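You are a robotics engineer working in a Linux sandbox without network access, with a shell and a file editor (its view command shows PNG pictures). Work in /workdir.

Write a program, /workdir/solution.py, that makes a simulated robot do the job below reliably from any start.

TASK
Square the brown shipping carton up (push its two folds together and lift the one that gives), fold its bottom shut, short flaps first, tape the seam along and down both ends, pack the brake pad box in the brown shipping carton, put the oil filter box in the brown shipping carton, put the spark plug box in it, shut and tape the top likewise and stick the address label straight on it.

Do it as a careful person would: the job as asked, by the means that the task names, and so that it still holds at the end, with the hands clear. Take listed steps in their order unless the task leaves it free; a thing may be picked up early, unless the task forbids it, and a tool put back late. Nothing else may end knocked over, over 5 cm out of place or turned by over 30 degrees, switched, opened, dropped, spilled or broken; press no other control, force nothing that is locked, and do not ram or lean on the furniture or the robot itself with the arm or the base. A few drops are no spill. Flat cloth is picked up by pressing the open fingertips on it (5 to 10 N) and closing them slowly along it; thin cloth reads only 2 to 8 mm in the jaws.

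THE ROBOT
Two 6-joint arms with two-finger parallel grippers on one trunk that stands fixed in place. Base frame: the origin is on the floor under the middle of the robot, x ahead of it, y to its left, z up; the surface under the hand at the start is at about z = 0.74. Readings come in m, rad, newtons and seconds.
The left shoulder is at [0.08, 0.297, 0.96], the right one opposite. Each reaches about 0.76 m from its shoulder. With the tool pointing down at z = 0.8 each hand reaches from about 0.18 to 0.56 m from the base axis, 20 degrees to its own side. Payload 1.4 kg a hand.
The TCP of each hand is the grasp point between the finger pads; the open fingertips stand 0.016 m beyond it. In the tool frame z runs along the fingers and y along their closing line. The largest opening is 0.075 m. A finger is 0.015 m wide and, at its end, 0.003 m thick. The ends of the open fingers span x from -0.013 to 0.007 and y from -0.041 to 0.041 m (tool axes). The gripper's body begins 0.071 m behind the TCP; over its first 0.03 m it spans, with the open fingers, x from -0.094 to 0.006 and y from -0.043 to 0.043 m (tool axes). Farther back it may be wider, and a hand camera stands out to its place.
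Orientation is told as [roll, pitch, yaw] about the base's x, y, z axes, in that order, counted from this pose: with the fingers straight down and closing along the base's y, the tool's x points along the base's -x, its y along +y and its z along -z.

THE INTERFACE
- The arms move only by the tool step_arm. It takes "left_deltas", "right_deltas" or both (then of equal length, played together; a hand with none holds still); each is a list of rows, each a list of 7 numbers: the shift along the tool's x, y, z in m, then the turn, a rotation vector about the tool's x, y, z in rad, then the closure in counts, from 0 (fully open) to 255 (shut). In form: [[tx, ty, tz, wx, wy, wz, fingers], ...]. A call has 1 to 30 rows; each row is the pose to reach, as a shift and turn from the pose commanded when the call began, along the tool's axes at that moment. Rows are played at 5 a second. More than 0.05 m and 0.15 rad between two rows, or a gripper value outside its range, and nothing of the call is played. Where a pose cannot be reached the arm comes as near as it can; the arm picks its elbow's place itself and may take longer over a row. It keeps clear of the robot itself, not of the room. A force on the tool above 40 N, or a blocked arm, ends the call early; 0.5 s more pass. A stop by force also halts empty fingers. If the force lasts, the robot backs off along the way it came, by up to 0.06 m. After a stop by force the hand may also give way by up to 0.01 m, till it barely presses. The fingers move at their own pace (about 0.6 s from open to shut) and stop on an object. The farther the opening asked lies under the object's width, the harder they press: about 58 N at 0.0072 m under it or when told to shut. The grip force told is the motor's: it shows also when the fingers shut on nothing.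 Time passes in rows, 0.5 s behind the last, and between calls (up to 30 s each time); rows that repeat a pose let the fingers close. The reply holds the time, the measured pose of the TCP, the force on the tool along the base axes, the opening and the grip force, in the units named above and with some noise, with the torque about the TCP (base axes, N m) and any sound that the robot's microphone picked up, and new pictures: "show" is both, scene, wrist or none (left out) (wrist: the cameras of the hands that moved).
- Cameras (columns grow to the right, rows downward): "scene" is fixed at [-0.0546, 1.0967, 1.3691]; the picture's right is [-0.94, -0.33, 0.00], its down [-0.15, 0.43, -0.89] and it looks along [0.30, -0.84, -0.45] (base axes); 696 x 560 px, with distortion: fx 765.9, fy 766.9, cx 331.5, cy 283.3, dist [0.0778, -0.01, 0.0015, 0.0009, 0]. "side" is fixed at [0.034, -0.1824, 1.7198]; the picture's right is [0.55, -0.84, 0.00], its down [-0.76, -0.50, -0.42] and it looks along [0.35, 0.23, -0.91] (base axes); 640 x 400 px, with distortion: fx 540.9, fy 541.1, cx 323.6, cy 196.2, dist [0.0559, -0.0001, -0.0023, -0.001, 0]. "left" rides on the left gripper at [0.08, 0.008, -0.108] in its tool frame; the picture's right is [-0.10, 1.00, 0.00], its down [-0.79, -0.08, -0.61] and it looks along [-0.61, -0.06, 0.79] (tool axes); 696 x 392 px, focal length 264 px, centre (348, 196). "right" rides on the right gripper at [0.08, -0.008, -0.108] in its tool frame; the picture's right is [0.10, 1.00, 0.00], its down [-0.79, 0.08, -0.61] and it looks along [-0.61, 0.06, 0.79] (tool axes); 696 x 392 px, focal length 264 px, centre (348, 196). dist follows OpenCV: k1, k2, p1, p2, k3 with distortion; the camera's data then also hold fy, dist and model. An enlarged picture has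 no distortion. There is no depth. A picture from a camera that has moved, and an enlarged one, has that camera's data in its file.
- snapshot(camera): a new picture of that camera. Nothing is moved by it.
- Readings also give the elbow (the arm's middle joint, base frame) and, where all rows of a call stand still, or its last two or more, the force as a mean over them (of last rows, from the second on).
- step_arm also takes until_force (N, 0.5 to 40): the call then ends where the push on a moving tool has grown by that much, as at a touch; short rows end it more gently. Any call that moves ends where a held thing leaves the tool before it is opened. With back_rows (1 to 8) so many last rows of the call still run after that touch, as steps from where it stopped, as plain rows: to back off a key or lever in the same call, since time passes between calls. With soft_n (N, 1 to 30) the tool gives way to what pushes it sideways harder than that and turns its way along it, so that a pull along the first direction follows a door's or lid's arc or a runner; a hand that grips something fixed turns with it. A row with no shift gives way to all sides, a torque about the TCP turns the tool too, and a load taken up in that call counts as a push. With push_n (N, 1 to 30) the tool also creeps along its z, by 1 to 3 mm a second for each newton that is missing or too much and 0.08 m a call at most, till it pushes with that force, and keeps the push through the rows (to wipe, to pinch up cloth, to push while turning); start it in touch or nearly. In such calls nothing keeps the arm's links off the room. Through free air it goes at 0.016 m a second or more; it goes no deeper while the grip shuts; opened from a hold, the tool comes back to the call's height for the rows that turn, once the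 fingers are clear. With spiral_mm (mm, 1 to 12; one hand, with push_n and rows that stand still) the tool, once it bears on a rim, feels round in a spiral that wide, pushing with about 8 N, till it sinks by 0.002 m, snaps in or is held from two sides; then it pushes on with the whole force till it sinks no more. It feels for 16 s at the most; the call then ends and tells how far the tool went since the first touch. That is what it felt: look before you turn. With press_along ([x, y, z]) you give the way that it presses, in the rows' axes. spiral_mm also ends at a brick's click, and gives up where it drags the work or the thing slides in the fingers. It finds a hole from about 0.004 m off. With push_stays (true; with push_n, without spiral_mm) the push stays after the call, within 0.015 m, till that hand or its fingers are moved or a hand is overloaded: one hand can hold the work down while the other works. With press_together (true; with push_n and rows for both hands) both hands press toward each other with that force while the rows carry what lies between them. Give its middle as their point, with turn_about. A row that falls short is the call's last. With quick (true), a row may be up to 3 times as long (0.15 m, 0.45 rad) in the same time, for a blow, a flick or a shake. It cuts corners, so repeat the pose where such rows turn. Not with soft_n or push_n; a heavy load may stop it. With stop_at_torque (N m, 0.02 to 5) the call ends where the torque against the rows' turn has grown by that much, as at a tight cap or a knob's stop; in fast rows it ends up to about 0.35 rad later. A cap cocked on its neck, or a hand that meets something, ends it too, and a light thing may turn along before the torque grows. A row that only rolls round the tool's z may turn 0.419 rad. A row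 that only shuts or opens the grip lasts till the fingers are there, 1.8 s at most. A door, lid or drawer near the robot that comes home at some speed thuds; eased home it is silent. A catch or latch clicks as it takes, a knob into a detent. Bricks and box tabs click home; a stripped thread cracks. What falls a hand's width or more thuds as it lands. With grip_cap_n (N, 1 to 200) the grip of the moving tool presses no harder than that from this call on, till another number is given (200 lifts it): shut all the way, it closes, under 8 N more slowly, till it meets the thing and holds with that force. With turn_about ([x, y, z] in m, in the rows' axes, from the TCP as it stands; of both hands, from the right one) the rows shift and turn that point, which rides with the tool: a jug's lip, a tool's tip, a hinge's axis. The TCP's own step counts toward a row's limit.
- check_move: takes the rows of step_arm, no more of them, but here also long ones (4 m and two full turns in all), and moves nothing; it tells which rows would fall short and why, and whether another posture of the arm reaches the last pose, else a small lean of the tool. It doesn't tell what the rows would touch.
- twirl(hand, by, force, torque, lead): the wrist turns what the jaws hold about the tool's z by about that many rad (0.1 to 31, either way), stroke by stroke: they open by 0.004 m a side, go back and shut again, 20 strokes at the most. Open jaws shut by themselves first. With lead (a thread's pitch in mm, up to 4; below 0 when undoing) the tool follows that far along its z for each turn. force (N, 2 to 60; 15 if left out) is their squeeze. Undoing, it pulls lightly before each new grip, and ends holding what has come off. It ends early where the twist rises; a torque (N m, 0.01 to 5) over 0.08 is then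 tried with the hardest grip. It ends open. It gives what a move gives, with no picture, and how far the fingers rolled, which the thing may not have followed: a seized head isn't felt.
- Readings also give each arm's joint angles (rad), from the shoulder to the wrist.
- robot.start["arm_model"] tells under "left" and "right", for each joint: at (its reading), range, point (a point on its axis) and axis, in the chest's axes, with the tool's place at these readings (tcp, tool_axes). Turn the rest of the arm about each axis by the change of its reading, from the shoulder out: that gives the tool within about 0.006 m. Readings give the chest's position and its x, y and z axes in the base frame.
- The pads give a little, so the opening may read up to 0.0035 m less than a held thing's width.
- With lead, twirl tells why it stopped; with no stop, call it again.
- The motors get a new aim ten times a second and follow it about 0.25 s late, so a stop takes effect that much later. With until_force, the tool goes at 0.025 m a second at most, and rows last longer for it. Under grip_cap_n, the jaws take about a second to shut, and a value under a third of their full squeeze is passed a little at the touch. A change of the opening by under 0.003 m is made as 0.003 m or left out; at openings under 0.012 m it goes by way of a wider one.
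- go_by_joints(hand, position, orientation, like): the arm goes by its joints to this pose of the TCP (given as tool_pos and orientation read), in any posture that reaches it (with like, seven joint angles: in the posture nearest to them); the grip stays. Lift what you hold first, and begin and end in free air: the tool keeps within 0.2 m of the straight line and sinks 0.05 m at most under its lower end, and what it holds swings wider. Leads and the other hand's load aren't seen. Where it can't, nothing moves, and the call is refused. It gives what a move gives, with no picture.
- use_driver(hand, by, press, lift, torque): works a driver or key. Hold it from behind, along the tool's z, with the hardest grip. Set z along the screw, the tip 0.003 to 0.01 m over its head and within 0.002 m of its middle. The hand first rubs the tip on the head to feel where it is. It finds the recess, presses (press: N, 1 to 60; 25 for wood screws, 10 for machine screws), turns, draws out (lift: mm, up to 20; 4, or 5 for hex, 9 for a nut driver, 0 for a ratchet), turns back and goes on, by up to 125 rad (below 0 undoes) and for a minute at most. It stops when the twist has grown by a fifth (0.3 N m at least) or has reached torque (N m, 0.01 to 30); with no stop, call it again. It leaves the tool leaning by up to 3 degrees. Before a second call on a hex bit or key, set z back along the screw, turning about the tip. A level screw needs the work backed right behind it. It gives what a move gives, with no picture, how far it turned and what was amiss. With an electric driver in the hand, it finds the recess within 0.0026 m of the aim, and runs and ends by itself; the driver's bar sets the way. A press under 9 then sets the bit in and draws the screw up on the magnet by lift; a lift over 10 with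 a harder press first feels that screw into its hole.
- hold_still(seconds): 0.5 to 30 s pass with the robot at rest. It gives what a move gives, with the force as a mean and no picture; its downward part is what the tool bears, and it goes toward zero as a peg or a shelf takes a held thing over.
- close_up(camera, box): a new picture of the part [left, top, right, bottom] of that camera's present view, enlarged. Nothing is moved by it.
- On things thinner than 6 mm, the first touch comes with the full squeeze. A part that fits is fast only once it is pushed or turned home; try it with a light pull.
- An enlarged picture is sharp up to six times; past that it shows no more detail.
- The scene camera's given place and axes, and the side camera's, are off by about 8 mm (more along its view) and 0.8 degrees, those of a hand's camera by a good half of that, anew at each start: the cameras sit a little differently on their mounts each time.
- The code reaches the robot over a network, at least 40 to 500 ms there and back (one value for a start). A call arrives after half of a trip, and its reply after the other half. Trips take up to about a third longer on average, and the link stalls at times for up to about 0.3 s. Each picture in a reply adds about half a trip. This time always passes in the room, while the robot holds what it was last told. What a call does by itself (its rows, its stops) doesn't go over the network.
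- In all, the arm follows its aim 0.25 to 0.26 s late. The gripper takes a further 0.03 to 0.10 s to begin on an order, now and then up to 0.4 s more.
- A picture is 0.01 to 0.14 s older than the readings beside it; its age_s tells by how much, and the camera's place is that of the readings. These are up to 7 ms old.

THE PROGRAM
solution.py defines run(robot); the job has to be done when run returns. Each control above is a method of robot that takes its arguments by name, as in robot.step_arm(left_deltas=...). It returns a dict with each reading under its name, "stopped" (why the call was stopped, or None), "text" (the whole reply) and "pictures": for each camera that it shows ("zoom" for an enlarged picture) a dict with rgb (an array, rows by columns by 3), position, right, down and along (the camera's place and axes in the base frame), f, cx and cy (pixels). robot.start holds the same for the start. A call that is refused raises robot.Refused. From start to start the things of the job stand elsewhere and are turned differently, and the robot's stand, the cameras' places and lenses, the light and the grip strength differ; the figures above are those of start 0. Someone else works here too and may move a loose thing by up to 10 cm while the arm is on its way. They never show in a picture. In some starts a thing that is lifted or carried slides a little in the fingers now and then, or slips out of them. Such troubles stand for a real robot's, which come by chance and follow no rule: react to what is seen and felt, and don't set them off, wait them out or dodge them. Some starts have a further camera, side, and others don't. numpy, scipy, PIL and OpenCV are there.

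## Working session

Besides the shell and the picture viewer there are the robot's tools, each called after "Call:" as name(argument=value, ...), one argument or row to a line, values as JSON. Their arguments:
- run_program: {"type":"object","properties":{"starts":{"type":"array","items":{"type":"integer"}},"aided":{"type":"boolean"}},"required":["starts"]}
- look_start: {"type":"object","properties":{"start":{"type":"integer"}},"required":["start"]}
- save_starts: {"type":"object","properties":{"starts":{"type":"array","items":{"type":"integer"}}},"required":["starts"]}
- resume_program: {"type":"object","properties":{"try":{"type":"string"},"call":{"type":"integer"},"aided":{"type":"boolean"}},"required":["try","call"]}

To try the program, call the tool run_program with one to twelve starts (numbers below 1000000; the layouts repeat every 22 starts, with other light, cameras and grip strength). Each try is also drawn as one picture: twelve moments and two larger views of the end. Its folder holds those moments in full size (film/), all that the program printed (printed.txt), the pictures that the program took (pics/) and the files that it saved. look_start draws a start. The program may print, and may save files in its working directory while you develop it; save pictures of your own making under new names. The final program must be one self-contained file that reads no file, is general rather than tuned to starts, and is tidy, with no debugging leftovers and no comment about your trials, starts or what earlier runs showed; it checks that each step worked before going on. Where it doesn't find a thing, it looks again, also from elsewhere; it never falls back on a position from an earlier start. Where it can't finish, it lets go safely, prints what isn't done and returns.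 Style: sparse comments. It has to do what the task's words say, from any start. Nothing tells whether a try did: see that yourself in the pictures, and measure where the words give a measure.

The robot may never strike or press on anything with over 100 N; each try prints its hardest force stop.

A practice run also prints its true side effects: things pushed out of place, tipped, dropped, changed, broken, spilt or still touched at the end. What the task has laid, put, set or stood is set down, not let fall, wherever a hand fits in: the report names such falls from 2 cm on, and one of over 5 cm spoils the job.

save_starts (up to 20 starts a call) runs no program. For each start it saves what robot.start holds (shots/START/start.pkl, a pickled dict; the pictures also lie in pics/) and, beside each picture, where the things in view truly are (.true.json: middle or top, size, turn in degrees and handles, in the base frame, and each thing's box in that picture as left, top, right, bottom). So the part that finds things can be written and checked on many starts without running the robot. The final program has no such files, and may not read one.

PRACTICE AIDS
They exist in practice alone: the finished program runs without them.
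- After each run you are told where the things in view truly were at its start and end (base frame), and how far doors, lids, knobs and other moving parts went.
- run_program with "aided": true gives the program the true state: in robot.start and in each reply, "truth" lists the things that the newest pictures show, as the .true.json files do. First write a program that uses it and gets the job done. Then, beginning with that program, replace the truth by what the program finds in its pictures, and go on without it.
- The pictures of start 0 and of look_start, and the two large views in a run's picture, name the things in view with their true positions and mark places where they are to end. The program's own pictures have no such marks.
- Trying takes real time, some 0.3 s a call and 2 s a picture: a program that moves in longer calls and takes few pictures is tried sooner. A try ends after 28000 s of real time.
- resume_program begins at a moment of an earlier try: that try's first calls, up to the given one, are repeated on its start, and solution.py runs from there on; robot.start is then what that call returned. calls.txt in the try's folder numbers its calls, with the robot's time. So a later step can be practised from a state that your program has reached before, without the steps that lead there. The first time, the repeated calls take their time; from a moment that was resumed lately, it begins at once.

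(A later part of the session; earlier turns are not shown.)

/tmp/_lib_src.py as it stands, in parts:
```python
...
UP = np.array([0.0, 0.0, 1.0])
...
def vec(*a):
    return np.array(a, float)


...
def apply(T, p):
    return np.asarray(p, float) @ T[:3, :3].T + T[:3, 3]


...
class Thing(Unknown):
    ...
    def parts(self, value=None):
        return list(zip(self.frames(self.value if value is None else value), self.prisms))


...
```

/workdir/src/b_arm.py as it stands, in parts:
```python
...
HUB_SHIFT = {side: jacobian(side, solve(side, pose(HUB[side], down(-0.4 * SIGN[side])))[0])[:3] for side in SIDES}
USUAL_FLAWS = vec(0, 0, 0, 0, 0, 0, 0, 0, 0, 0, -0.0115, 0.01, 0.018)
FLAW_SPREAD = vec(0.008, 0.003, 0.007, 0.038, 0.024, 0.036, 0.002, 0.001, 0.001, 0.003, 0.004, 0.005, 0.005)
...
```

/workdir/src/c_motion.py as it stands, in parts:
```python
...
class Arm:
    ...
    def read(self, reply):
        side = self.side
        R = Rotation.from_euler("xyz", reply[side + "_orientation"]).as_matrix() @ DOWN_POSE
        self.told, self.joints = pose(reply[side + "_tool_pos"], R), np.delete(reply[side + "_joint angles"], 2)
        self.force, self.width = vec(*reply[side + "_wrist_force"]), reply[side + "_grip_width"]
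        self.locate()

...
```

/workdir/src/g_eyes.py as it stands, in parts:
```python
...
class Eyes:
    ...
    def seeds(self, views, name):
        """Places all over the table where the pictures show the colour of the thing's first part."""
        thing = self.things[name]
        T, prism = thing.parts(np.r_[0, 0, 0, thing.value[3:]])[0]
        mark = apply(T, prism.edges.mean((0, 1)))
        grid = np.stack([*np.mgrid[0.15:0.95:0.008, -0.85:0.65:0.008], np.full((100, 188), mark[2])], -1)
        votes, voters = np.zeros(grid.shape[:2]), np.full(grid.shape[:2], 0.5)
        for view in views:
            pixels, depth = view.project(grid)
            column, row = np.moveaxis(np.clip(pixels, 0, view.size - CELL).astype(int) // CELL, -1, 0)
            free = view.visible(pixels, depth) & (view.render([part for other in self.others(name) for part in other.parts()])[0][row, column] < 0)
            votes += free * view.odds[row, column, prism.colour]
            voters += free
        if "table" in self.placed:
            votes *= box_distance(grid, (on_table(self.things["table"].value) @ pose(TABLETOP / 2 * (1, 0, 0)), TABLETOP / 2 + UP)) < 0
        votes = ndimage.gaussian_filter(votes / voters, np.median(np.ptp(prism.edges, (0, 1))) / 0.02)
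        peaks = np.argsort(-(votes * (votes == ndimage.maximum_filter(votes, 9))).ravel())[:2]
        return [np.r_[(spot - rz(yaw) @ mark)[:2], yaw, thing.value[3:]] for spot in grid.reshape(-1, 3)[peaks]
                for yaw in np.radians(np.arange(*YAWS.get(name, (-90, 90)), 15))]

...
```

```bash
cd /workdir; cat src/h_move.py src/i_fold.py src/j_tape.py
```

```text
# ---------------------------------------------------------------- moving the carton

STILL = np.zeros(3)
SLACK = dict.fromkeys(SIDES, STILL)
FISTS = dict.fromkeys(SIDES, SHUT)


def leaning(R, toward, angle):
    """The orientation with the hand leant over toward a level direction."""
    return rot(angle * np.cross(UP, toward)) @ R


class Worker:
    def __init__(self, body, eyes):
        self.body, self.eyes = body, eyes

    @property
    def carton(self):
        return self.eyes.carton


class Mover(Worker):
    PINCHES = [(lean, pitch) for lean in (34, 40) for pitch in (45, 55, 35, 62, 25, 68, 15)]

    @staticmethod
    def pinching(side, lean, pitch, off=0.0):
        R = ry(-rad(pitch)) @ rx(-SIGN[side] * rad(lean)) @ DOWN_POSE
        return tip_at(vec(0, SIGN[side] * (LENGTH / 2 + BOARD + 0.003 + off), 0), R)

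    def best_pinch(self, side, frames, ignore=()):
        return self.body.best(side, self.PINCHES, lambda o: [F @ self.pinching(side, *o, 0.01) for F in frames],
                              ignore=("carton", *ignore), width=0)

    def carry(self, L, legs, force=6.5):
        """Pinches the carton's end walls along the y of a frame and leads that along the legs; tells whether it held."""
        body = self.body
        chosen = {side: self.best_pinch(side, [L, *itertools.chain(*legs)]) for side in SIDES}
        print(chosen)  # dev
        if min(merit for _, merit in chosen.values()) < 0:
            raise Failed("the hands cannot reach the carton's ends")
        extra = 0.0

        def hands(frames, off=0.0):
            return {side: [F @ self.pinching(side, *chosen[side][0], off + extra) for F in frames] for side in SIDES}

        def squeeze(F):
            return {side: -SIGN[side] * force * F[:3, 1] for side in SIDES}

        def give(F):
            return sum(SIGN[side] * (arm.tip - apply(arm.aim, TIP)) @ F[:3, 1] for side, arm in body.arm.items()) / 2
        body.go(**{side: T[0] for side, T in hands([L], 0.025).items()}, grip=FISTS)
        body.move(**hands([L], -0.002), speed=0.04)
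        body.move(**hands([L]), push=squeeze(L), rows=3, hold=1)
        self.check('pinched')
        extra, F = give(L), L
        body.move(**hands([L]))
        for leg in legs:
            if give(F) < -0.011:
                break
            F = leg[-1]
            body.move(**hands(leg), push=squeeze(F), speed=0.05 if leg is legs[-1] else 0.08, spin=0.5, hold=1)
            self.check(f'carried {give(F):.3f}')
        held = give(F) > -0.011
        body.move(**hands([F], 0.002), push=SLACK, rows=3)
        body.move(**hands([F], 0.03), speed=0.08)
        self.check('released')
        return held

    def turn(self, spot, height):
        """Turns the carton's near side up; what the wrists cannot turn of that is done by tipping it on its far edge."""
        L = self.carton.level()
        depth = L[2, 3] - TABLE
        goal = spot @ pose(height * UP, ry(math.pi / 2))
        pinch = pose(self.carton.balance() - (0.015, 0, 0))

        def legs(most):
            def frame(angle, lift):
                edge = blend(L @ pose((height, 0, -depth)), spot @ pose((-depth, 0, 0)), min(1.0, angle / most))
                return edge @ pose(ry(angle) @ vec(-height, 0, depth) + lift * UP, ry(min(angle, most))) @ pose(ry(max(0, angle - most)) @ pinch[:3, 3])
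            air = [frame(a, 0.014) for a in np.linspace(0, most, 9)]
            return [air[:3], air[3:6], air[6:], [frame(a, -0.002) for a in np.linspace(most, math.pi / 2, 4)]]

        def merit(most):
            return min(self.best_pinch(side, [L @ pinch, *itertools.chain(*legs(most))])[1] for side in SIDES)
        least = math.atan2(height, depth) + rad(12)
        most = max(np.arange(math.pi / 2, least, -0.08), key=lambda most: min(0.4, merit(most)) + 0.5 * most)
        print('turn by', deg(most), merit(most))  # dev
        if self.carry(L @ pinch, legs(most)):
            self.carton.T = goal @ inv(L) @ self.carton.T
            self.eyes.note()

    def place(self, spot):
        L = self.carton.level()
        goal = pose((*spot[:2, 3], L[2, 3]), spot[:3, :3])
        pinch = pose(self.carton.balance() + 0.012 * UP)
        air = [shifted(blend(L, goal, t) @ pinch, 0.014 * UP) for t in np.linspace(0, 1, 5)]
        if self.carry(L @ pinch, [air[:3], air[3:], [shifted(goal @ pinch, -0.002 * UP)]]):
            self.carton.T = goal @ inv(L) @ self.carton.T
            self.eyes.note()

    def slide_flat(self, target):
        """Drags the flat carton under both hands' fingertips until its floor frame is the target."""
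        body, B = self.body, self.carton.floor()
        tips, pulls = {}, {}
        for side, spot in (("left", vec(0, 0.06, 0.011)), ("right", vec(0, -0.17, 0.011))):
            ends = apply(B, spot), apply(target, spot)
            options = [down(yaw, pitch) for pitch in (0.2, 0.5, 0) for yaw in (0, 0.4, -0.4)]
            R, _ = body.best(side, options, lambda R: [tip_at(p + 0.03 * UP, R) for p in ends], ignore=("carton",), width=0)
            tips[side], pulls[side] = tip_at(ends[0], R), ends[1] - ends[0]
        body.go(*(shifted(tips[side], 0.025 * UP) for side in SIDES), grip=FISTS)
        for side in SIDES:
            body.touch(side, -0.04 * UP)
        rest = {side: body.arm[side].aim for side in SIDES}
        body.move(push={side: -3 * UP + 2.5 * unit(pulls[side]) for side in SIDES})
        body.move(*(shifted(rest[side], pulls[side]) for side in SIDES), speed=0.08, hold=1)
        body.move(*(shifted(body.arm[side].aim, 0.05 * UP) for side in SIDES), push=SLACK)
        self.carton.T = target @ inv(B) @ self.carton.T
        self.eyes.note()


# ---------------------------------------------------------------- squaring and folding

class Folder(Worker):
    @staticmethod
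    def on_fold(B, angle):
        """The right hand with its fingertips on the fold between the right and back walls, at this wall angle."""
        R = rx(rad(np.interp(deg(angle), (0, 90, 150), (28, 35, 15)))) @ down(0, rad(15))
        return B @ tip_at(vec(0, -LENGTH / 2 - WIDTH * math.cos(angle), BOARD + WIDTH * math.sin(angle)), R, TIP + (0, 0.003, 0))

    def bend(self, B, start, end, along, backstop=False, speed=0.07):
        """Carries the fold along its arc, bearing on the right wall toward its hinge."""
        wall = B[:3, :3] @ vec(0, -math.cos(end), math.sin(end))
        across = B[:3, :3] @ vec(0, math.sin(end), math.cos(end))
        push = {"right": -along * wall + (3.5 * min(1.0, end) if end > start else 0) * across}
        if backstop:
            push["left"] = -0.8 * (push["right"] @ B[:3, 1]) * B[:3, 1] - 3 * UP
        angles = np.linspace(start, end, 2 + int(abs(end - start) / 0.15))[1:]
        return self.body.move(right=[self.on_fold(B, a) for a in angles], push=push, speed=speed)

    def open_carton(self, height):
        """Pushes the two folds together and lifts the right one; returns the floor frame if the walls came upright."""
        body, B = self.body, self.carton.floor()
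        y = B[:3, 1]
        stop = B @ tip_at(vec(0, LENGTH / 2 + 0.014, 0), rx(rad(-28)) @ down(0, rad(15)))
        beside = shifted(self.on_fold(B, rad(2)), -0.016 * y)
        body.go(shifted(stop, 0.035 * UP), shifted(beside, 0.03 * UP), grip=FISTS)
        body.move(shifted(stop, 0.018 * UP), shifted(beside, 0.01 * UP), speed=0.05)
        for side in SIDES:
            body.touch(side, -0.03 * UP)
        lift = body.right.tip[2] + height - apply(beside, TIP)[2]
        B = shifted(B, (apply(inv(B), body.left.tip)[1] - 0.003 - LENGTH / 2) * y + lift * UP)
        hook = self.on_fold(B, rad(2))
        body.move(right=[shifted(beside, lift * UP), shifted(hook, -0.002 * y)], push={"left": -3 * UP}, speed=0.03)
        body.move(right=shifted(hook, -0.007 * y), speed=0.03, hold=1)
        body.settle("right", tolerance=0.0012, along=UP, tries=5)
        angle, force = rad(2), 8.0
        for _ in range(16):
            aim = angle + min(angle - rad(2), rad(20)) / 2 + rad(1.5) * (force > 8)
            self.bend(B, angle, aim, force, True, 0.03 + 0.06 * angle)
            fold = apply(inv(B), apply(body.right.pose, TIP + (0, 0.003, 0))) - (0, -LENGTH / 2, BOARD)
            before, angle = angle, math.atan2(fold[2], -fold[1])
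            reach = np.linalg.norm(fold[1:]) - WIDTH
            self.check(f'open f={force:.0f} aim={deg(aim):.0f} angle={deg(angle):.1f} reach={reach:.3f} left={(body.left.tip - apply(body.left.aim, TIP)) @ y:.3f}')
            if reach < -0.022 or angle > rad(55):
                break
            force = min(force + 3.5, 26) if angle < rad(12) or reach > 0.004 else max(force - 4, 12)
        opened = angle > rad(55) and abs(reach) < 0.022
        if opened:
            self.bend(B, angle, rad(90), 9, True)
            body.move(left=[shifted(stop, 0.02 * y + 0.02 * UP), shifted(stop, 0.17 * y + 0.16 * UP)], push={"left": STILL}, speed=0.2)
            return B
        body.move(*(shifted(body.arm[side].aim, (0.02 * SIGN[side] * y + 0.04 * UP)) for side in SIDES), push=SLACK, speed=0.05)
        return None

    def overbend(self, B):
        """Bends the walls well past upright, so that they spring back to about square."""
        body = self.body
        self.bend(B, rad(90), rad(115), 8)
        self.bend(B, rad(115), rad(146), 4)
        body.move(right=body.right.aim, hold=2)
        self.check('bent')
        self.bend(B, rad(146), rad(90), 2, speed=0.1)
        body.move(right=shifted(body.right.aim, 0.04 * UP - 0.02 * B[:3, 1]), push={"right": STILL})
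        self.carton.T, self.carton.angle = pose((*B[:2, 3], TABLE + WIDTH / 2 + BOARD), B[:3, :3]), math.pi / 2
        self.check('free')

    @staticmethod
    def on_short_flap(L, side, angle, face=1, radius=0.055):
        """Fingertips on a short flap's outer face, or with a face of -1 on its inner one."""
        s, degrees = SIGN[side], deg(angle)
        roll = np.interp(degrees, (-50, 0, 100, 140), (40, 20, 20, 3)) if face > 0 else np.interp(degrees, (-50, 0), (10, 2))
        inward, outward = vec(0, -s * math.sin(angle), math.cos(angle)), vec(0, s * math.cos(angle), math.sin(angle))
        point = vec(-0.026, s * (LENGTH + BOARD) / 2, HINGE[side]) + radius * inward + face * (BOARD / 2 + 0.002) * outward
        return L @ tip_at(point, rx(-s * rad(roll)) @ down(0, rad(np.interp(degrees, (90, 130), (15, 0)))))

    def sweep(self, L, start, end, face=1, **args):
        angles = np.radians(np.linspace(start, end, 2 + int(abs(end - start) / 15)))
        self.body.move(**{side: [self.on_short_flap(L, side, a, face) for a in angles] for side in SIDES}, **args)

    def fold_short(self, deepest):
        """Both hands fold the short flaps in, past level by as much as they will spring back."""
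        body, L = self.body, self.carton.level()
        start = min(deg(min(self.carton.flaps[side, self.carton.upper_end()] for side in SIDES)), 80)
        body.go(**{side: self.on_short_flap(L, side, rad(start - 22)) for side in SIDES}, grip=FISTS)
        self.sweep(L, start - 15, 90, speed=0.07)
        self.sweep(L, 90, deepest, speed=0.06)
        force = 2.5
        for _ in range(4):
            inward = {side: -L[:3, :3] @ vec(0, SIGN[side] * math.cos(rad(deepest)), math.sin(rad(deepest))) for side in SIDES}
            body.move(push={side: force * inward[side] for side in SIDES}, hold=4)
            short = np.mean([(apply(arm.aim, TIP) - arm.tip) @ inward[side] for side, arm in body.arm.items()])
            force = np.clip(force + 250 * short, 0, 9)
            self.check(f'folded {short:.4f} {force:.1f}')
        self.sweep(L, deepest, 120, speed=0.1, push=SLACK)
        self.sweep(L, 120, 30, speed=0.12)
        self.check('back')

    def spread_short(self):
        """Bends the short flaps outward to make room for a hand."""
        body, L = self.body, self.carton.level()
        inside = {side: self.on_short_flap(L, side, rad(22), -1) for side in SIDES}
        body.go(**{side: shifted(T, 0.06 * UP) for side, T in inside.items()}, grip=FISTS)
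        body.move(**inside, speed=0.08)
        self.sweep(L, 10, -75, -1, speed=0.06, hold=15)
        self.check('spread')
        self.sweep(L, -75, -5, -1, speed=0.12)
        body.move(**{side: shifted(arm.aim, 0.04 * UP) for side, arm in body.arm.items()})
        self.check('back')

    def fold_long(self, side):
        """One hand folds the long flap on its side; the other backs the carton on the opposite flap, nearer to the hinge."""
        body, L, mate = self.body, self.carton.level(), OTHER[side]
        span = {"left": SHUT, "right": 0.06}
        angle, backed = self.carton.long_flap(side), self.carton.long_flap(mate)
        radius, low = 0.064, np.interp(backed, (0, rad(45)), (0.044, 0.026))

        def facing(hand, a):
            return L[:3, :3] @ vec(SIGN[hand] * math.cos(a), 0, math.sin(a))

        def point(hand, a, r):
            return apply(L, (SIGN[hand] * (WIDTH + BOARD) / 2, 0, HINGE["front"])) + r * facing(hand, a + math.pi / 2)

        def on_flap(hand, a, r, off=0.0, R=None):
            return poking(point(hand, a, r) + off * facing(hand, a), posture[hand] if R is None else R, -facing(hand, a), span[hand])

        def choose(hand, angles, r):
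            options = [down(0, rad(pitch)) for pitch in (45, 38, 52, 30, 60)] if hand == "right" else [
                leaning(down(rad(yaw), rad(pitch)), vec(1, 0, 0), rad(lean))
                for yaw in (0, -110, -90, -130) for pitch in (40, 15, 55) for lean in (20, 0, 35)]
            return body.best(hand, L[:3, :3] @ options, lambda R: [on_flap(hand, angles[0], r, 0.028, R)], width=span[hand],
                             also=lambda R: min(0.7, body.merit(hand, [on_flap(hand, a, r, 0, R) for a in angles], ("carton",), span[hand])))[0]
        posture = {side: choose(side, (angle, 0.8, 1.57), radius), mate: choose(mate, (backed,), low)}
        body.go(**{side: on_flap(side, angle, radius, 0.025), mate: on_flap(mate, backed, low, 0.025)}, grip=span)
        body.move(**{side: on_flap(side, angle, radius, 0.006), mate: on_flap(mate, backed, low, 0.006)}, speed=0.05, hold=1)
        body.settle(*SIDES, along=UP)
        angle, backed, force, give = angle + rad(6), backed + rad(8), 6.0, STILL
        body.move(**{side: on_flap(side, angle, radius), mate: on_flap(mate, backed, low)}, speed=0.05)
        for _ in range(12):
            aim, slant = angle + rad(14), min(backed, rad(50))
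            push = {side: -force * facing(side, angle + rad(6)), mate: -force * math.cos(angle + rad(6)) / math.cos(slant) * facing(mate, slant)}
            body.move(**{side: shifted(on_flap(side, aim, 0.064 - 0.006 * aim), give / 2)}, push=push, speed=0.06, hold=1, rows=2)
            give = ((body.arm[mate].tip - apply(body.arm[mate].aim, TIP)) @ L[:3, 0] - 0.002 * SIGN[side]) * L[:3, 0]
            tip = point(side, aim, 0.064 - 0.006 * aim) + body.arm[side].tip - apply(body.arm[side].aim, TIP) - give / 2 - point(side, 0, 0)
            radius = math.hypot(tip @ L[:3, 0], tip[2])
            angle = math.atan2(-tip @ facing(side, 0), tip[2]) - 0.002 / radius
            force = np.clip(force + 10 * (aim - angle - 0.05), 3, 15)
            self.check(f'fold {deg(angle):.0f} f={force:.1f} r={radius:.3f} give={give @ L[:3, 0]:.3f}')
            if angle > rad(62) or radius < 0.04:
                break
        L = shifted(L, give)
        if radius > 0.04 and angle > rad(62):
            radius, angle = min(radius, 0.066), math.pi / 2
            body.move(**{side: on_flap(side, angle, radius)}, push={side: -max(8, force) * UP, mate: STILL}, speed=0.05)
            body.move(**{mate: on_flap(mate, backed, low, 0.02)}, hold=12)
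            self.check('flat')
        back = [on_flap(side, a, radius, 0.003) for a in np.linspace(angle, angle / 2, 4)]
        body.move(**{side: back, mate: on_flap(mate, backed, low, 0.02)}, push=SLACK, speed=0.06)
        body.move(**{side: on_flap(side, angle / 2, radius, 0.045), mate: on_flap(mate, backed, low, 0.05)})
        self.check('back')


# ---------------------------------------------------------------- taping

class Taper(Worker):
    GRASP = pose((0.035, 0, 0.024), down(math.pi, rad(-10)))
    HOLD = tip_at(vec(0, 0.07, LID), down(rad(-90), rad(38)))
    ANCHORS = [tip_at(vec(0.05, 0.02, LID), leaning(down(rad(spin)), heading(rad(way)), rad(lean)))
               for lean in (62, 52, 70) for way in (30, 10, 50) for spin in (-90, -135, -45)]
    # The roller's way: along the seam, over the lid, the handle's lean in degrees, and the push ahead and down.
    NEAR_END = [(-0.119, -0.047, 0, 0, 0), (-0.119, -0.047, 0, 5.5, 0), (-0.119, -0.02, 0, 5, -1), (-0.119, -0.002, 2, 3, -1),
                (-0.117, 0.016, 5, 1.5, -0.5), (-0.1, 0.015, 10, 1, 0), (-0.097, 0.012, 12, 1, 5)]
    NEAR_HALF = [(-0.07, 0.012, 15, 1, 6), (-0.04, 0.012, 15, 1, 8), (-0.01, 0.012, 15, 1, 9)]
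    FAR_HALF = [(0.02, 0.012, 22, 1, 7), (0.05, 0.012, 30, 1, 7), (0.08, 0.012, 38, 1, 7), (0.096, 0.012, 42, 1, 6)]
    FAR_END = [(0.105, 0.012, 42, 1, 1), (0.124, 0.008, 42, 0.5, 0), (0.121, -0.008, 42, -3, 0.5), (0.121, -0.028, 42, -5, 1),
               (0.121, -0.047, 42, -5, 1)]
    CUT = [(0.135, -0.047, 42, 0, 0), (0.16, -0.02, 35, 0.5, 0), (0.19, 0.02, 25, 1, 0), (0.21, 0.04, 20, 1, 0)]

    @staticmethod
    def gun_at(L, along, height, tilt, across=0.0):
        """The gun upright over the seam, with its roller here and its handle leaning ahead by the tilt."""
        R = axes(vec(-1, 0, 0), x=vec(0, -math.sin(rad(tilt)), -math.cos(rad(tilt))))
        return L @ pose(vec(across, along, LID + height), R) @ pose(-ROLLER)

    def seize(self, H):
        body, G = self.body, self.eyes.poses["gun"]
        body.go(right=shifted(G @ H, 0.06 * UP), grip={"right": 0.06})
        body.move(right=shifted(G @ H, 0.008 * UP), speed=0.08)
        body.settle("right")
        body.move(right=G @ H, speed=0.04)
        body.grip("right", SHUT)
        self.eyes.take("gun")
        self.hold(H)
        body.move(right=shifted(G @ H, 0.03 * UP), speed=0.05, hold=1)
        print('width', body.right.width)  # dev

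    def hold(self, H):
        arm, self.H = self.body.right, H
        arm.carried = np.c_[apply(inv(H), GUN_BALLS[:, :3]), GUN_BALLS[:, 3]]
        arm.weight, arm.weight_at, arm.push_at = GUN_WEIGHT, apply(inv(H), (0.12, 0.015, 0.029)), apply(inv(H), ROLLER)

    def lay(self, G):
        body, T = self.body, G @ self.H
        body.go(right=shifted(T, 0.04 * UP))
        body.move(right=shifted(T, 0.002 * UP), speed=0.04, hold=1)
        body.right.let_go()
        body.move(right=T, hold=1)
        body.grip("right", 0.06)
        body.move(right=shifted(T, 0.07 * UP))
        self.eyes.put("gun", G)

    def shift_gun(self, goal):
        body, G = self.body, self.eyes.poses["gun"]
        options = [pose((0.03, 0, 0.024), down(0, rad(p))) for p in (30, 15, 45, 0)]
        H, merit = body.best("right", options, lambda H: [shifted(F @ H, z * UP) for F in (G, goal) for z in (0, 0.07)], ignore=("gun", "table"))
        print('shift gun', merit)  # dev
        self.seize(H)
        self.lay(goal)

    def hold_flaps(self, L):
        body, T = self.body, L @ self.HOLD
        body.go(left=shifted(T, 0.09 * UP), grip={"left": OPEN}, settle=False)
        body.move(left=shifted(T, 0.055 * UP), speed=0.08, hold=1)
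        body.settle("left")
        body.move(left=shifted(T, 0.035 * UP), speed=0.05)
        body.move(left=T, push={"left": -10 * UP}, speed=0.04, hold=1)
        body.move(push={"left": -12 * UP}, grip={"left": 0.034}, rows=3, hold=2)
        self.check('held')

    def roll(self, L, way, held=True):
        """Leads the roller along the way; a left hand that holds the carton bears against its push."""
        body, ahead = self.body, L[:3, 1]
        for along, height, tilt, forward, downward in way:
            push = {"right": forward * ahead - downward * UP}
            if held:
                push["left"] = -12 * UP - 0.6 * forward * ahead
            body.move(right=self.gun_at(L, along, height, tilt, self.across) @ self.H, push=push, speed=0.04, hold=1, rows=2)
            self.across -= 0.7 * apply(inv(L) @ body.right.pose @ inv(self.H), ROLLER)[0]
            self.gun_report(f'{along} {height}')

    def best_anchor(self, L, ignore=()):
        """Where the left fingertips can press the carton on the table, clear of the gun's way down the far end."""
        body = self.body
        way = [solve("right", self.gun_at(L, *row[:3]) @ self.H)[0] for row in (self.FAR_END[1], self.FAR_END[-1], self.CUT[-1])]
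        Q = np.array([solve("left", L @ A)[0] for A in self.ANCHORS])
        clear = (np.min([body.room("left", ("",), 0, q)(Q)[:, 0] for q in way], 0) - 0.025) / 0.03
        k, merit = body.best("left", np.argsort(-clear, kind="stable")[:14], lambda k: [shifted(L @ self.ANCHORS[k], 0.03 * UP)],
                             lambda k: clear[k], ignore=ignore, width=0)
        return self.ANCHORS[k], merit

    def anchor(self, L):
        body = self.body
        A, merit = self.best_anchor(L)
        print('anchor', merit, A[:3, 2])  # dev
        body.go(left=shifted(L @ A, 0.03 * UP), grip={"left": SHUT})
        body.move(left=shifted(L @ A, 0.004 * UP), speed=0.05)
        body.move(push={"left": -12 * UP}, rows=4, hold=1)

    def tape(self):
        body, eyes = self.body, self.eyes
        self.seize(self.GRASP)
        self.hold_flaps(self.carton.level())
        body.go(right=self.gun_at(self.carton.level(), -0.16, -0.04, 0) @ self.H)
        eyes.look()
        self.hold(eyes.gun_in_hand(self.H))
        L, self.across = self.carton.level(), 0.0
        body.move(right=self.gun_at(L, -0.135, -0.047, 0) @ self.H)
        body.settle("right")
        self.mark('ready')
        self.finish_tape(L)

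    def finish_tape(self, L):
        body = self.body
        self.roll(L, self.NEAR_END + self.NEAR_HALF)
        body.move(left=shifted(body.left.aim, 0.012 * UP), push={"left": STILL}, speed=0.02)
        body.move(left=shifted(body.left.aim, 0.05 * UP + 0.07 * L[:3, 1] + 0.04 * L[:3, 0]))
        body.go(left=pose((0.4, 0.45, 1.0), down(0, 0.6)))
        self.roll(L, self.FAR_HALF, held=False)
        self.anchor(L)
        self.mark('anchored')
        self.roll(L, self.FAR_END + self.CUT)
        body.move(left=shifted(body.left.aim, 0.04 * UP + 0.04 * L[:3, 0]), push=SLACK, speed=0.06)
        body.rest("left")
```

```bash
cd /workdir; cat src/k_pack.py src/l_label.py src/y_job.py dev/k3.py dev/fake.py dev/lib.py; cat dev/y1.py
```

```text
# ---------------------------------------------------------------- the goods

class Packer(Worker):
    # Where each box goes: across and along the carton, the hand's pitch in degrees, and the grip's offset from its middle.
    PLACES = {"brake pad box": (-0.029, 0.048, -15, 0.003), "oil filter box": (0.031, -0.004, 0, 0.0),
              "spark plug box": (-0.026, -0.054, 15, -0.015)}

    @staticmethod
    def grasps(name, pitches, offset=0.0):
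        """Tool poses that take a box across its width, in its frame on the table."""
        size = GOODS[name]
        turns = range(4) if size[0] == size[1] else (0, 2)
        return [pose(R=rz(k * math.pi / 2)) @ tip_at(vec(offset, 0, max(0.011, size[2] - 0.02)), down(0, rad(pitch)))
                for pitch in pitches for k in turns]

    def packing_grasps(self, name):
        return self.grasps(name, self.PLACES[name][2:3], self.PLACES[name][3])

    def ease(self, side, name, T):
        return self.body.merit(side, [T, shifted(T, 0.06 * UP)], ("table", name), GOODS[name][1] + 0.025)

    def handy(self, name, P, spot):
        """How well the left hand could take the box here once the open carton stands on the spot."""
        carton = shifted(spot, 0.15 * UP), vec(0.08, 0.165, 0.02)
        return max(self.body.merit("left", [P @ H, shifted(P @ H, 0.06 * UP)], ("table", "carton", name), OPEN, extra=[carton])
                   for H in self.packing_grasps(name))

    def pick(self, side, name, H):
        body, T, size = self.body, self.eyes.poses[name] @ H, GOODS[name]
        body.go(**{side: shifted(T, 0.06 * UP)}, grip={side: min(OPEN, size[1] + 0.025)})
        body.move(**{side: T}, speed=0.08, hold=1)
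        print('width', body.grip(side, SHUT, 12))  # dev
        self.eyes.take(name)
        body.move(**{side: shifted(T, 0.08 * UP)})
        reach = (size[0] - size[1]) / 2
        body.arm[side].carried = np.array([(*apply(inv(H), (x, 0, size[2] / 2)), size[1] * 0.6) for x in (-reach, 0, reach)])

    def set_down(self, side, name, T):
        """Lowers the box until it stands, lets go and draws the fingers out."""
        body = self.body
        body.move(**{side: shifted(T, 0.012 * UP)}, speed=0.06)
        body.touch(side, -0.025 * UP)
        print('set down', body.arm[side].pose[:3, 3] - T[:3, 3])  # dev
        body.grip(side, GOODS[name][1] + 0.01)
        body.arm[side].let_go()
        body.move(**{side: shifted(body.arm[side].aim, 0.055 * UP)}, speed=0.08)

    def shift_box(self, name, places, spot):
        """Moves a box to the first of the places from which it can be packed."""
        T = self.eyes.poses[name]
        options = [(self.ease(side, name, T @ H), side, H) for side in SIDES for H in self.grasps(name, (0, 15, -15, 30, 45))]
        options = sorted((o for o in options if o[0] > 0.1), key=lambda o: -round(o[0], 1))[:6]
        goals = [pose((*place, TABLE), rz(rad(yaw))) for place in places for yaw in range(-90, 90, 30)]
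        later = [self.handy(name, P, spot) for P in goals]
        plans = [(min(merit, self.ease(side, name, P @ F @ H), then, 0.6) - 0.001 * k, side, H, P @ F)
                 for merit, side, H in options for k, (P, then) in enumerate(zip(goals, later)) if then > 0.2
                 for F in (np.eye(4), pose(R=rz(math.pi)))]
        merit, side, H, P = max(plans, key=lambda plan: plan[0])
        print(name, merit, side, P[:3, 3])  # dev
        self.pick(side, name, H)
        self.body.go(**{side: shifted(P @ H, 0.05 * UP)})
        self.set_down(side, name, P @ H)
        self.eyes.put(name, P)

    def pack(self, name):
        body, L = self.body, self.carton.level()
        across, along, _, _ = self.PLACES[name]
        grasps = self.packing_grasps(name)
        H = max(grasps, key=lambda H: self.ease("left", name, self.eyes.poses[name] @ H))
        print(name, self.ease("left", name, self.eyes.poses[name] @ H))  # dev
        self.pick("left", name, H)

        def inside(share, height):
            R = leaning(rz(rad(-90)), vec(-1, 0, 0), share * across * 4.5)
            return eased("left", L @ pose((share * across, along, height - HINGE["left"]), R) @ grasps[0])
        body.go(left=inside(0.2, 0.2))
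        body.move(left=[inside(0.2, 0.14), inside(0.2, 0.085)], speed=0.08)
        body.settle("left")
        body.move(left=inside(1, 0.05), speed=0.05)
        self.check('inside')
        self.set_down("left", name, inside(1, 0))
        body.move(left=[inside(0.2, height) for height in (0.085, 0.14, 0.2)], speed=0.1)
        self.check('packed')


# ---------------------------------------------------------------- the label

class Labeller(Worker):
    THIRD, PINCHED = LABEL[0] / 3, 0.024

    @staticmethod
    def pointing(pitch):
        """The hand pointing ahead and down with one finger over the other."""
        return axes(vec(math.cos(pitch), 0, -math.sin(pitch)), y=UP)

    def taking(self, pitch):
        """Poses in front of the label's free end, round it, holding it, and away with it."""
        R, crease = self.pointing(pitch), vec(-0.026 - self.THIRD / 2, 0, FEEDER[2])
        held = crease - self.PINCHED * R[:, 2]
        points = [crease - (self.PINCHED + 0.028, 0, 0), crease - (self.PINCHED, 0, 0), held, held + (-0.02, 0, 0.04), held + (-0.02, 0, 0.12)]
        return [self.eyes.poses["feeder"] @ tip_at(p, R) for p in points]

    def laying(self, M, pitch):
        """Poses that land the label's hanging end and then lay it flat round the middle of the frame."""
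        R = self.pointing(pitch)
        points = [vec(LABEL[0] / 2 - 2 * self.THIRD * math.cos(a), 0, 2 * self.THIRD * math.sin(a)) - self.PINCHED * R[:, 2]
                  for a in np.linspace(pitch + rad(17), 0, 5)]
        return [M @ tip_at(p, R) for p in [points[0] + 0.03 * UP] + points]

    def stick(self):
        body, L = self.body, self.carton.level()
        M = L @ pose((-0.032, 0, LID), rz(rad(90)))
        pitch, m1 = body.best("right", np.radians([30, 38, 46, 54, 62]), self.taking, ignore=("feeder",), width=0.035)
        lay_pitch, m2 = body.best("right", np.radians([38, 30, 46]), lambda p: self.laying(M, p), ignore=("carton",), width=0.012)
        print('label', deg(pitch), m1, deg(lay_pitch), m2)  # dev
        before, around, holding, *away = self.taking(pitch)
        body.go(right=before, grip={"right": 0.035})
        body.move(right=around, speed=0.03, hold=1)
        body.move(right=holding, grip={"right": SHUT}, rows=3, hold=4)
        body.move(right=away, speed=0.05)
        body.right.carried = np.array([(0, -0.015, 0.07, 0.045)])
        over, *lowering = self.laying(M, lay_pitch)
        body.go(right=over)
        body.move(right=lowering, speed=0.03, hold=1)
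        body.right.let_go()
        self.check('laid')
        spots = [apply(M, (k * self.THIRD, side * 0.018, 0)) for k in (0, 1, -1) for side in (1, -1)]
        options = [leaning(down(rad(yaw), rad(pitch)), M[:3, 0], rad(lean)) for lean in (20, 0, 35) for yaw in (-40, -90, 0) for pitch in (15, 35)]
        R, merit = body.best("left", options, lambda R: [tip_at(p + 0.02 * UP, R) for p in spots[:4]], ignore=("carton",), width=0, alone=False)
        print('press', merit)  # dev
        body.go(left=tip_at(spots[0] + 0.03 * UP, R), grip={"left": SHUT})
        for k, spot in enumerate(spots):
            body.move(left=tip_at(spot + 0.015 * UP, R))
            body.move(left=tip_at(spot, R), push={"left": -6 * UP}, speed=0.03, hold=2)
            if k == 1:
                body.grip("right", 0.012)
                body.move(right=shifted(body.right.aim, -0.035 * M[:3, 0] + 0.005 * UP), speed=0.03)
                body.move(right=shifted(body.right.aim, -0.05 * M[:3, 0] + 0.06 * UP))
            body.move(left=tip_at(spot + 0.015 * UP, R), push={"left": STILL})
        self.check('stuck')


# ---------------------------------------------------------------- the job

class Job:
    def __init__(self, robot):
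        self.body = Body(robot)
        self.eyes = Eyes(self.body)
        self.mover, self.folder, self.taper, self.packer, self.labeller = (
            kind(self.body, self.eyes) for kind in (Mover, Folder, Taper, Packer, Labeller))

    def on_table(self, points):
        """How far the points stay inside the table's edges."""
        local = apply(inv(self.eyes.poses["table"]), points)
        return min(local[:, 0].min(), 0.6 - np.abs(local[:, 1]).max())

    def taping_merits(self, spot):
        body, taper, loose = self.body, self.taper, ("carton", "gun", *GOODS)
        yield self.on_table(apply(spot, [(x, y, 0) for x in (-0.08, 0.08) for y in (-0.11, 0.11)])) / 0.02
        for height in (0.127, 0.054):
            L = shifted(spot, height * UP)
            way = [taper.gun_at(L, *row[:3]) @ taper.GRASP for row in ((-0.15, -0.047, 0), taper.NEAR_HALF[0], taper.FAR_END[-1], taper.CUT[-1])]
            taper.hold(taper.GRASP)
            merits = body.merit("right", way, loose, 0.022), taper.best_anchor(L, loose)[1]
            body.right.let_go()
            yield from merits
            yield body.merit("left", [L @ taper.HOLD], loose)
            yield from (self.mover.best_pinch(side, [L, shifted(self.turn_spot, height * UP)], loose)[1] for side in SIDES)

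    def plan(self):
        eyes, body = self.eyes, self.body
        x = max(0.38, min(eyes.carton.floor()[0, 3] + 0.02, 0.5))
        feeder = eyes.poses["feeder"]
        self.flat_spot = pose((x, 0.02 if feeder[0, 3] > x + 0.2 else max(0.02, feeder[1, 3] + 0.415), TABLE))
        self.turn_spot = pose((x, 0.02, TABLE))
        spots = [pose((x, y, TABLE), rz(rad(yaw))) for yaw in (55, 50, 60, 45) for y in (-0.06, -0.03, -0.09, 0, -0.12)
                 for x in (0.44, 0.42, 0.46, 0.4, 0.48, 0.5)]
        self.tape_spot, merit = choose(spots, self.taping_merits, 0.8)
        print('tape spot', self.tape_spot[:3, 3], deg(azimuth(self.tape_spot[:3, 0])), np.round(list(self.taping_merits(self.tape_spot)), 1))  # dev
        self.gun_home = G = eyes.poses["gun"]
        shifts = sorted(itertools.product(np.arange(-0.2, 0.01, 0.04), np.arange(-0.06, 0.1, 0.03)), key=np.linalg.norm)
        stations = [pose(apply(G, ROLL * (1, 1, 0)) + (*shift, 0), rz(rad(yaw))) @ pose(-ROLL * (1, 1, 0)) for shift in shifts for yaw in (35, 25, 45, 55)]

        def clear(S):
            balls = apply(S, GUN_BALLS[:, :3])
            return min(self.on_table(balls[5:]) / 0.02, (box_distance(balls, body.boxes["feeder"]) - GUN_BALLS[:, 3]).min() / 0.025)
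        self.gun_station, merit = body.best("right", stations, lambda S: [shifted(S @ Taper.GRASP, z * UP) for z in (0, 0.08)],
                                            lambda S: min(0.6, clear(S)), ignore=("gun", "table"))
        print('station', self.gun_station[:3, 3], deg(azimuth(self.gun_station[:3, 0])), merit)  # dev

    def make_room(self):
        eyes, B, target = self.eyes, self.eyes.carton.floor(), self.flat_spot
        zones = [(blend(B, target, t) @ pose((0, -0.075, 0)), vec(0.137, 0.19, 1)) for t in (0.3, 0.6, 1)]
        zones += [(target @ pose((0, 0.1, 0)), vec(0.137, 0.09, 1)), (self.tape_spot, vec(0.12, 0.17, 1))]
        for name in GOODS:
            T, half = self.body.boxes[name]
            outline = apply(T, half * np.array(list(itertools.product((-1, 0, 1), (-1, 1), (0,)))))
            easy = self.packer.handy(name, eyes.poses[name], self.turn_spot) > 0.3
            if not easy or min(box_distance(outline, zone).min() for zone in zones) < 0:
                grid = np.array([(x, y, TABLE) for x in np.arange(target[0, 3] - 0.04, 0.66, 0.03) for y in np.arange(0.1, target[1, 3] + 0.4, 0.03)])
                clear = np.min([box_distance(grid, zone) for zone in zones]
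                               + [box_distance(grid, self.body.boxes[other]) - 0.03 for other in GOODS if other != name], 0)
                grid = grid[clear > np.linalg.norm(half[:2]) + 0.005]
                self.packer.shift_box(name, grid[np.argsort(np.linalg.norm(grid[:, :2] - (0.42, 0.3), axis=1))][:8, :2], self.turn_spot)

    def square(self):
        for height in (0.005, 0.004, 0.0065, 0.003, 0.008):
            if (np.array(gap(self.eyes.carton.floor(), self.flat_spot)) > (0.015, 0.08)).any():
                self.mover.slide_flat(self.flat_spot)
                self.eyes.look()
            B = self.folder.open_carton(height)
            if B is not None:
                self.folder.overbend(B)
            self.eyes.look()
            if abs(self.eyes.carton.angle - math.pi / 2) < rad(15):
                return
        raise Failed("the carton does not open")

    def turn_over(self, *heights):
        for height in heights:
            self.mover.turn(self.turn_spot, height)
            self.eyes.look()

    def shut(self):
        deepest = 149
        for _ in range(4):
            self.folder.fold_short(deepest)
            self.eyes.look()
            carton = self.eyes.carton
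            lacking = 91 - deg(min(carton.flaps[side, carton.upper_end()] for side in SIDES))
            if lacking < 3.5:
                break
            deepest = min(deepest + lacking, 162)
        self.mark('short')
        self.mover.place(self.tape_spot)
        self.eyes.look()
        for side in SIDES:
            self.folder.fold_long(side)
            self.eyes.look()

    def tape(self):
        self.taper.tape()
        self.taper.lay(self.gun_station)
        self.eyes.look()
from fake import *
for s in map(int,sys.argv[1:]):
    print('=====',s); job=fresh(s); pretend(job); t=time.time(); CLOCK[0]=0
    job.plan(); print('plan',time.time()-t)
    job.taper.shift_gun(job.gun_station); job.make_room(); job.body.rest(); job.square(); job.turn_over(0.127); job.shut(); job.tape()
    job.mover.place(job.turn_spot); job.turn_over(0.079,0.054); job.folder.spread_short(); job.body.rest()
    for n in GOODS: job.packer.pack(n)
    job.shut(); job.tape(); job.taper.shift_gun(job.gun_home); job.mover.place(job.turn_spot); job.labeller.stick(); job.body.rest()
    print('clock',CLOCK,time.time()-t)
"""Offline stand-in: arms follow their aims exactly."""
from lib import *
import lib, time
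exec(open('/workdir/dev/hooks.py').read(), vars(lib))
from lib import *
CLOCK=[0.0]
def fake_call(self, name, **kw):
    COUNT[0]+=1
    n=max([len(kw.get(s+'_deltas',[])) for s in SIDES]); CLOCK[0]+=n/5+0.8
    for a in self.arm.values():
        a.pose=a.aim.copy(); a.q=a.aim_q.copy(); a.width=max(a.opening,0.022 if 'grip_cap_n' in kw else 0)
        if solve(a.side,a.aim)[1]<0 and not getattr(a,'warned',0)==COUNT[0]-1: print('  !! unreachable',a.side,a.aim[:3,3],round(solve(a.side,a.aim)[1],2))
        if solve(a.side,a.aim)[1]<0: a.warned=COUNT[0]
    return {'stopped':None,'pictures':{},'text':''}
Body.call=fake_call
def fake_touch(self, side, way, force=7):
    self.move(**{side: shifted(self.arm[side].aim, 0.55*way)}); return True
Body.touch=fake_touch
Worker.check=Job.check=Worker.mark=Job.mark=Worker.gun_report=lambda job,tag:None
def fresh(s):
    T=pickle.load(open(glob.glob(f'/workdir/runs/03[34]_start{s}/shots.pkl')[0],'rb'))[-1]['truth']
    class R: start=lib.start(s)
    job=Job(R); JOB[:]=[job]; e=job.eyes=TruthEyes(job.body)
    for w in WORKERS: getattr(job,w).eyes=e
    SEEN.clear(); SEEN.update(T); e.look(); SEEN.clear()
    e.poses['table']=pose((e.carton.floor()[0,3]-0.17,-0.1,TABLE)); e.gun_in_hand=lambda H:H
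    return job
def resume(path):
    job=Job(R0); JOB[:]=[job]; restore(job,pickle.load(open(path,'rb'))); job.eyes.gun_in_hand=lambda H:H; return job
def pretend(job):
    """Makes the carton model follow what the steps would do."""
    f=job.folder; c=lambda:job.eyes.carton
    def after(name,effect):
        g=getattr(f,name)
        def h(*a): r=g(*a); effect(*a); job.eyes.note(); return r
        setattr(f,name,h)
    def sq(B): c().T=B@pose((0,0,0.079)); c().angle=rad(88)
    after('overbend',sq)
    after('fold_short',lambda *a:c().flaps.update({(w,c().upper_end()):rad(90) for w in SIDES}))
    after('spread_short',lambda:c().flaps.update({(w,c().upper_end()):rad(-40) for w in SIDES}))
    after('fold_long',lambda side:c().flaps.update({(('back' if (c().T[:3,2]@c().level()[:3,0]>0)==(side=='left') else 'front'),c().upper_end()):rad(50)}))
    g=job.taper.hold_flaps
    def h(L): g(L); c().flaps.update({(w,c().upper_end()):rad(90) for w in HINGE}); job.eyes.note()
    job.taper.hold_flaps=h
import os; os.environ["OMP_NUM_THREADS"]=os.environ["OPENBLAS_NUM_THREADS"]="1"
import sys,glob,pickle,json,os
_src=''.join(open(f).read() for f in sorted(glob.glob('/workdir/src/[a-y]_*.py')))
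open('/tmp/_lib_src.py','w').write(_src)
exec(compile(_src,'/tmp/_lib_src.py','exec'))
np.set_printoptions(precision=4,suppress=True,linewidth=200)
def start(s): return pickle.load(open(f'/workdir/shots/{s}/start.pkl','rb'))
def truth(s):
    T={}
    for p in glob.glob(f'/workdir/shots/{s}/pics/*.true.json'):
        for t in json.load(open(p))['things']: T[t['name'].replace('brown shipping carton ','')]=t
    return T
class R0:
    start=start(0)
def run(robot):
    job = begin(robot); body = job.body
    try:
        for s in SIDES: body.arm[s].rest_at(body.home(s))
        job.eyes.survey(); job.plan()
        job.taper.shift_gun(job.gun_station); job.eyes.look('right')
        job.make_room(); job.body.rest(); job.mark('room')
        job.square(); job.mark('square')
        job.turn_over(0.127); job.mark('turned')
        job.shut(); job.mark('shut')
        job.tape(); job.mark('taped')
        L = job.eyes.carton.level()
        zoom(job, 'scene', apply(L, (0, 0.05, 0.03)), 0.16)
        body.go(right=pose(apply(L, (-0.12, -0.26, 0.1)), down(rad(55 + 55), 0.2))); job.eyes.look('right')
    finally: save()
```

```bash
cd /workdir; python3 - <<'E'
import re
p='src/g_eyes.py'; s=open(p).read()
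s=s.replace('''        T, prism = thing.parts(np.r_[0, 0, 0, thing.value[3:]])[0]
        mark = apply(T, prism.edges.mean((0, 1)))
        grid = np.stack([*np.mgrid[0.15:0.95:0.008, -0.85:0.65:0.008], np.full((100, 188), mark[2])], -1)
''','''        colour = thing.prisms[0].colour
        points = np.vstack([apply(T, prism.edges[:, 0]) for T, prism in thing.parts(np.r_[0, 0, 0, thing.value[3:]]) if prism.colour == colour])
        mark = (points.min(0) + points.max(0)) / 2
        grid = np.stack([*np.mgrid[0.15:0.85:0.008, -0.85:0.65:0.008], np.full((88, 188), mark[2])], -1)
''')
s=s.replace("view.odds[row, column, prism.colour]","view.odds[row, column, colour]")
s=s.replace("TABLETOP / 2 + UP)) < 0","TABLETOP / 2 + UP)) < -0.01")
s=s.replace("np.median(np.ptp(prism.edges, (0, 1))) / 0.02)","np.median(np.ptp(points, 0)) / 0.02)")
s=s.replace(".ravel())[:2]",".ravel())[:4]")
open(p,'w').write(s)
p='src/b_arm.py'; s=open(p).read()
s=s.replace("USUAL_FLAWS = vec(0, 0, 0, 0, 0, 0, 0, 0, 0, 0, -0.0115, 0.01, 0.018)","USUAL_FLAWS = vec(0, 0.004, 0, 0, 0, 0, 0, 0, 0, 0.002, -0.0107, 0.015, 0.0195)")
open(p,'w').write(s)
E
cd dev; time python3 w1.py
```

```text
0  br -1,2,0 oi -2,3,-1 sp -1,2,0 fe -2,0,-1 gu 3,1,1 ca -2,2,0 t=8 l[0 0 0] l[0 0 0] r[ 1 -1  0] r[ 1 -1  0]
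1  br 1,0,-1 oi 0,-2,-2 sp 1,2,0 fe 2,-1,-1 gu 5,0,1 ca 1,-1,0 t=8 l[1 1 0] l[1 1 0] r[0 0 0] r[1 0 0]
2  br 0,0,1 oi -1,1,1 sp 0,0,0 fe 0,0,0 gu 5,2,1 ca 0,1,0 t=8 l[ 0 -1  0] l[ 0 -1  0] r[1 0 0] r[1 0 0]
3  br 0,2,1 oi 0,2,-2 sp 0,1,0 fe 2,1,0 gu 5,2,1 le 5,-1,0 ca 0,1,0 t=8 l[0 0 0] l[0 0 0] r[0 0 0] r[1 0 0]
4  br -1,-1,0 oi -1,0,0 sp -1,1,0 fe 1,0,-1 gu 6,3,0 ca 0,0,0 t=8 l[0 0 0] l[0 0 0] r[1 0 0] r[ 1  0 -1]
5  br 0,-1,0 oi 1,0,-1 sp -1,0,0 fe 0,-2,0 gu 3,1,1 le 0,-1,0 ca 0,0,0 t=7 l[0 0 0] l[0 0 0] r[0 0 0] r[ 1  0 -1]
6  br 0,-1,0 oi 1,0,-1 sp 0,0,-1 fe 0,-2,0 gu 3,-1,1 ca 0,0,0 t=8 l[0 0 0] l[0 0 0] r[0 0 0] r[0 0 0]
7  br 0,1,0 oi 0,1,0 sp 0,1,0 fe -212,-309,30 (0.00) gu 4,-1,1 le 1,-2,0 ca 0,0,0 t=8 l[0 0 0] l[0 0 0] r[0 0 0] r[0 0 0]
8  br 1,2,0 oi 1,0,0 sp 0,2,0 fe 1,0,0 gu 5,3,1 ca 0,0,0 t=8 l[ 1  0 -1] l[ 2  0 -1] r[0 0 0] r[ 0  0 -1]
9  br -1,0,0 oi -2,0,0 sp -1,-2,-1 fe -1,-1,0 gu 2,1,0 ca -2,-1,0 t=8 l[0 0 0] l[0 0 0] r[1 0 0] r[1 0 0]
10  br -1,1,0 oi 0,1,1 sp -1,0,-1 fe 338,179,-8 (0.03) gu 8,-1,2 (0.56) le -109,-45,-25 (0.08) ca 1,1,0 (0.49) t=7 l[0 0 0] l[-1  0  0] r[0 2 1] r[-1  1  4]
11  br 0,0,0 oi 0,-1,-2 sp 1,0,-1 fe 1,-2,0 gu 3,2,0 ca 0,-1,-1 t=8 l[-1  1  0] l[-1  1  0] r[0 0 0] r[0 0 0]
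12  br -2,1,1 oi -1,3,0 sp -2,0,-1 fe 464,-199,4 (0.00) gu 7,0,1 ca 0,0,0 t=8 l[0 0 0] l[0 0 0] r[0 0 0] r[ 0  0 -1]
13  br 1,1,0 oi 1,2,0 sp 2,1,0 fe 0,0,-1 gu 3,3,0 le 2,1,0 ca -1,1,0 t=8 l[0 0 0] l[0 0 0] r[0 0 0] r[0 0 0]
14  br 0,0,0 oi 0,1,-1 sp 0,1,0 fe 0,0,0 gu 3,2,0 le 4,-1,-1 ca 0,1,0 t=8 l[0 0 0] l[1 0 0] r[ 1 -1  0] r[ 1 -1  0]
15  br -2,2,0 oi -3,2,0 sp -2,1,0 fe -2,1,0 gu 3,1,1 ca -2,1,0 t=8 l[0 0 0] l[0 0 0] r[0 0 0] r[0 0 0]
16  br -1,1,-1 oi -1,1,0 sp -2,1,-1 fe 493,808,23 (0.00) gu 4,1,1 ca -1,1,0 t=8 l[0 0 0] l[0 0 0] r[ 0 -1  0] r[-1 -1  0]
17  br 2,-1,-1 oi 0,1,-1 sp 0,0,0 fe 378,852,6 (0.00) gu 4,3,0 ca -1,0,-1 t=8 l[0 0 0] l[0 0 0] r[1 0 0] r[1 0 0]
18  br 0,1,0 oi 0,0,-1 sp 1,1,-1 fe 0,-1,0 gu 1,3,0 ca -2,0,-1 t=8 l[0 0 0] l[0 0 0] r[0 0 0] r[0 0 0]
19  br -2,1,-1 oi -1,1,0 sp -3,0,0 fe 0,-1,0 gu 4,0,2 ca -1,0,0 t=7 l[0 1 0] l[-1  1  0] r[0 0 0] r[0 0 0]
20  br -1,0,0 oi -1,1,-1 sp -1,1,-1 fe 462,-505,-41 (0.00) gu 3,0,1 ca -2,-1,0 t=8 l[0 1 0] l[-1  1  0] r[0 0 0] r[0 0 0]
21  br -3,1,0 oi -3,1,-1 sp -4,2,0 fe -4,0,0 gu 0,2,1 le -1,0,0 ca -3,1,0 t=8 l[0 0 0] l[0 0 1] r[0 0 0] r[0 0 0]
left [  1.9   4.5  -1.9  -3.6   5.6  -9.5   0.6  -0.6   0.4   3.1 -11.2  15.3  19.8] [ 4.9  0.7  3.5 38.8 19.  36.   0.7  0.4  0.4  1.1  2.1  0.3  1.2] [ 0.1  0.2 -0.9  0.3 -0.6 -0.8]
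right [-3.3  4.6  3.2 24.2 -1.7 -2.5 -0.8  0.1 -0.4  1.4 -9.9 15.  19.4] [ 6.2  0.6  3.4 30.2 23.4 33.9  0.7  0.5  0.4  1.3  2.9  0.5  0.9] [-0.2 -0.1 -0.3 -0.8 -0.4  1.4]
new mean [-0.0008, 0.006, -0.0003, 0.0103, 0.0018, -0.0061, -0.0001, -0.0004, -0.0002, 0.0027, -0.011, 0.0173, 0.02]
real	1m59.239s
user	3m36.078s
sys	0m0.710s
```

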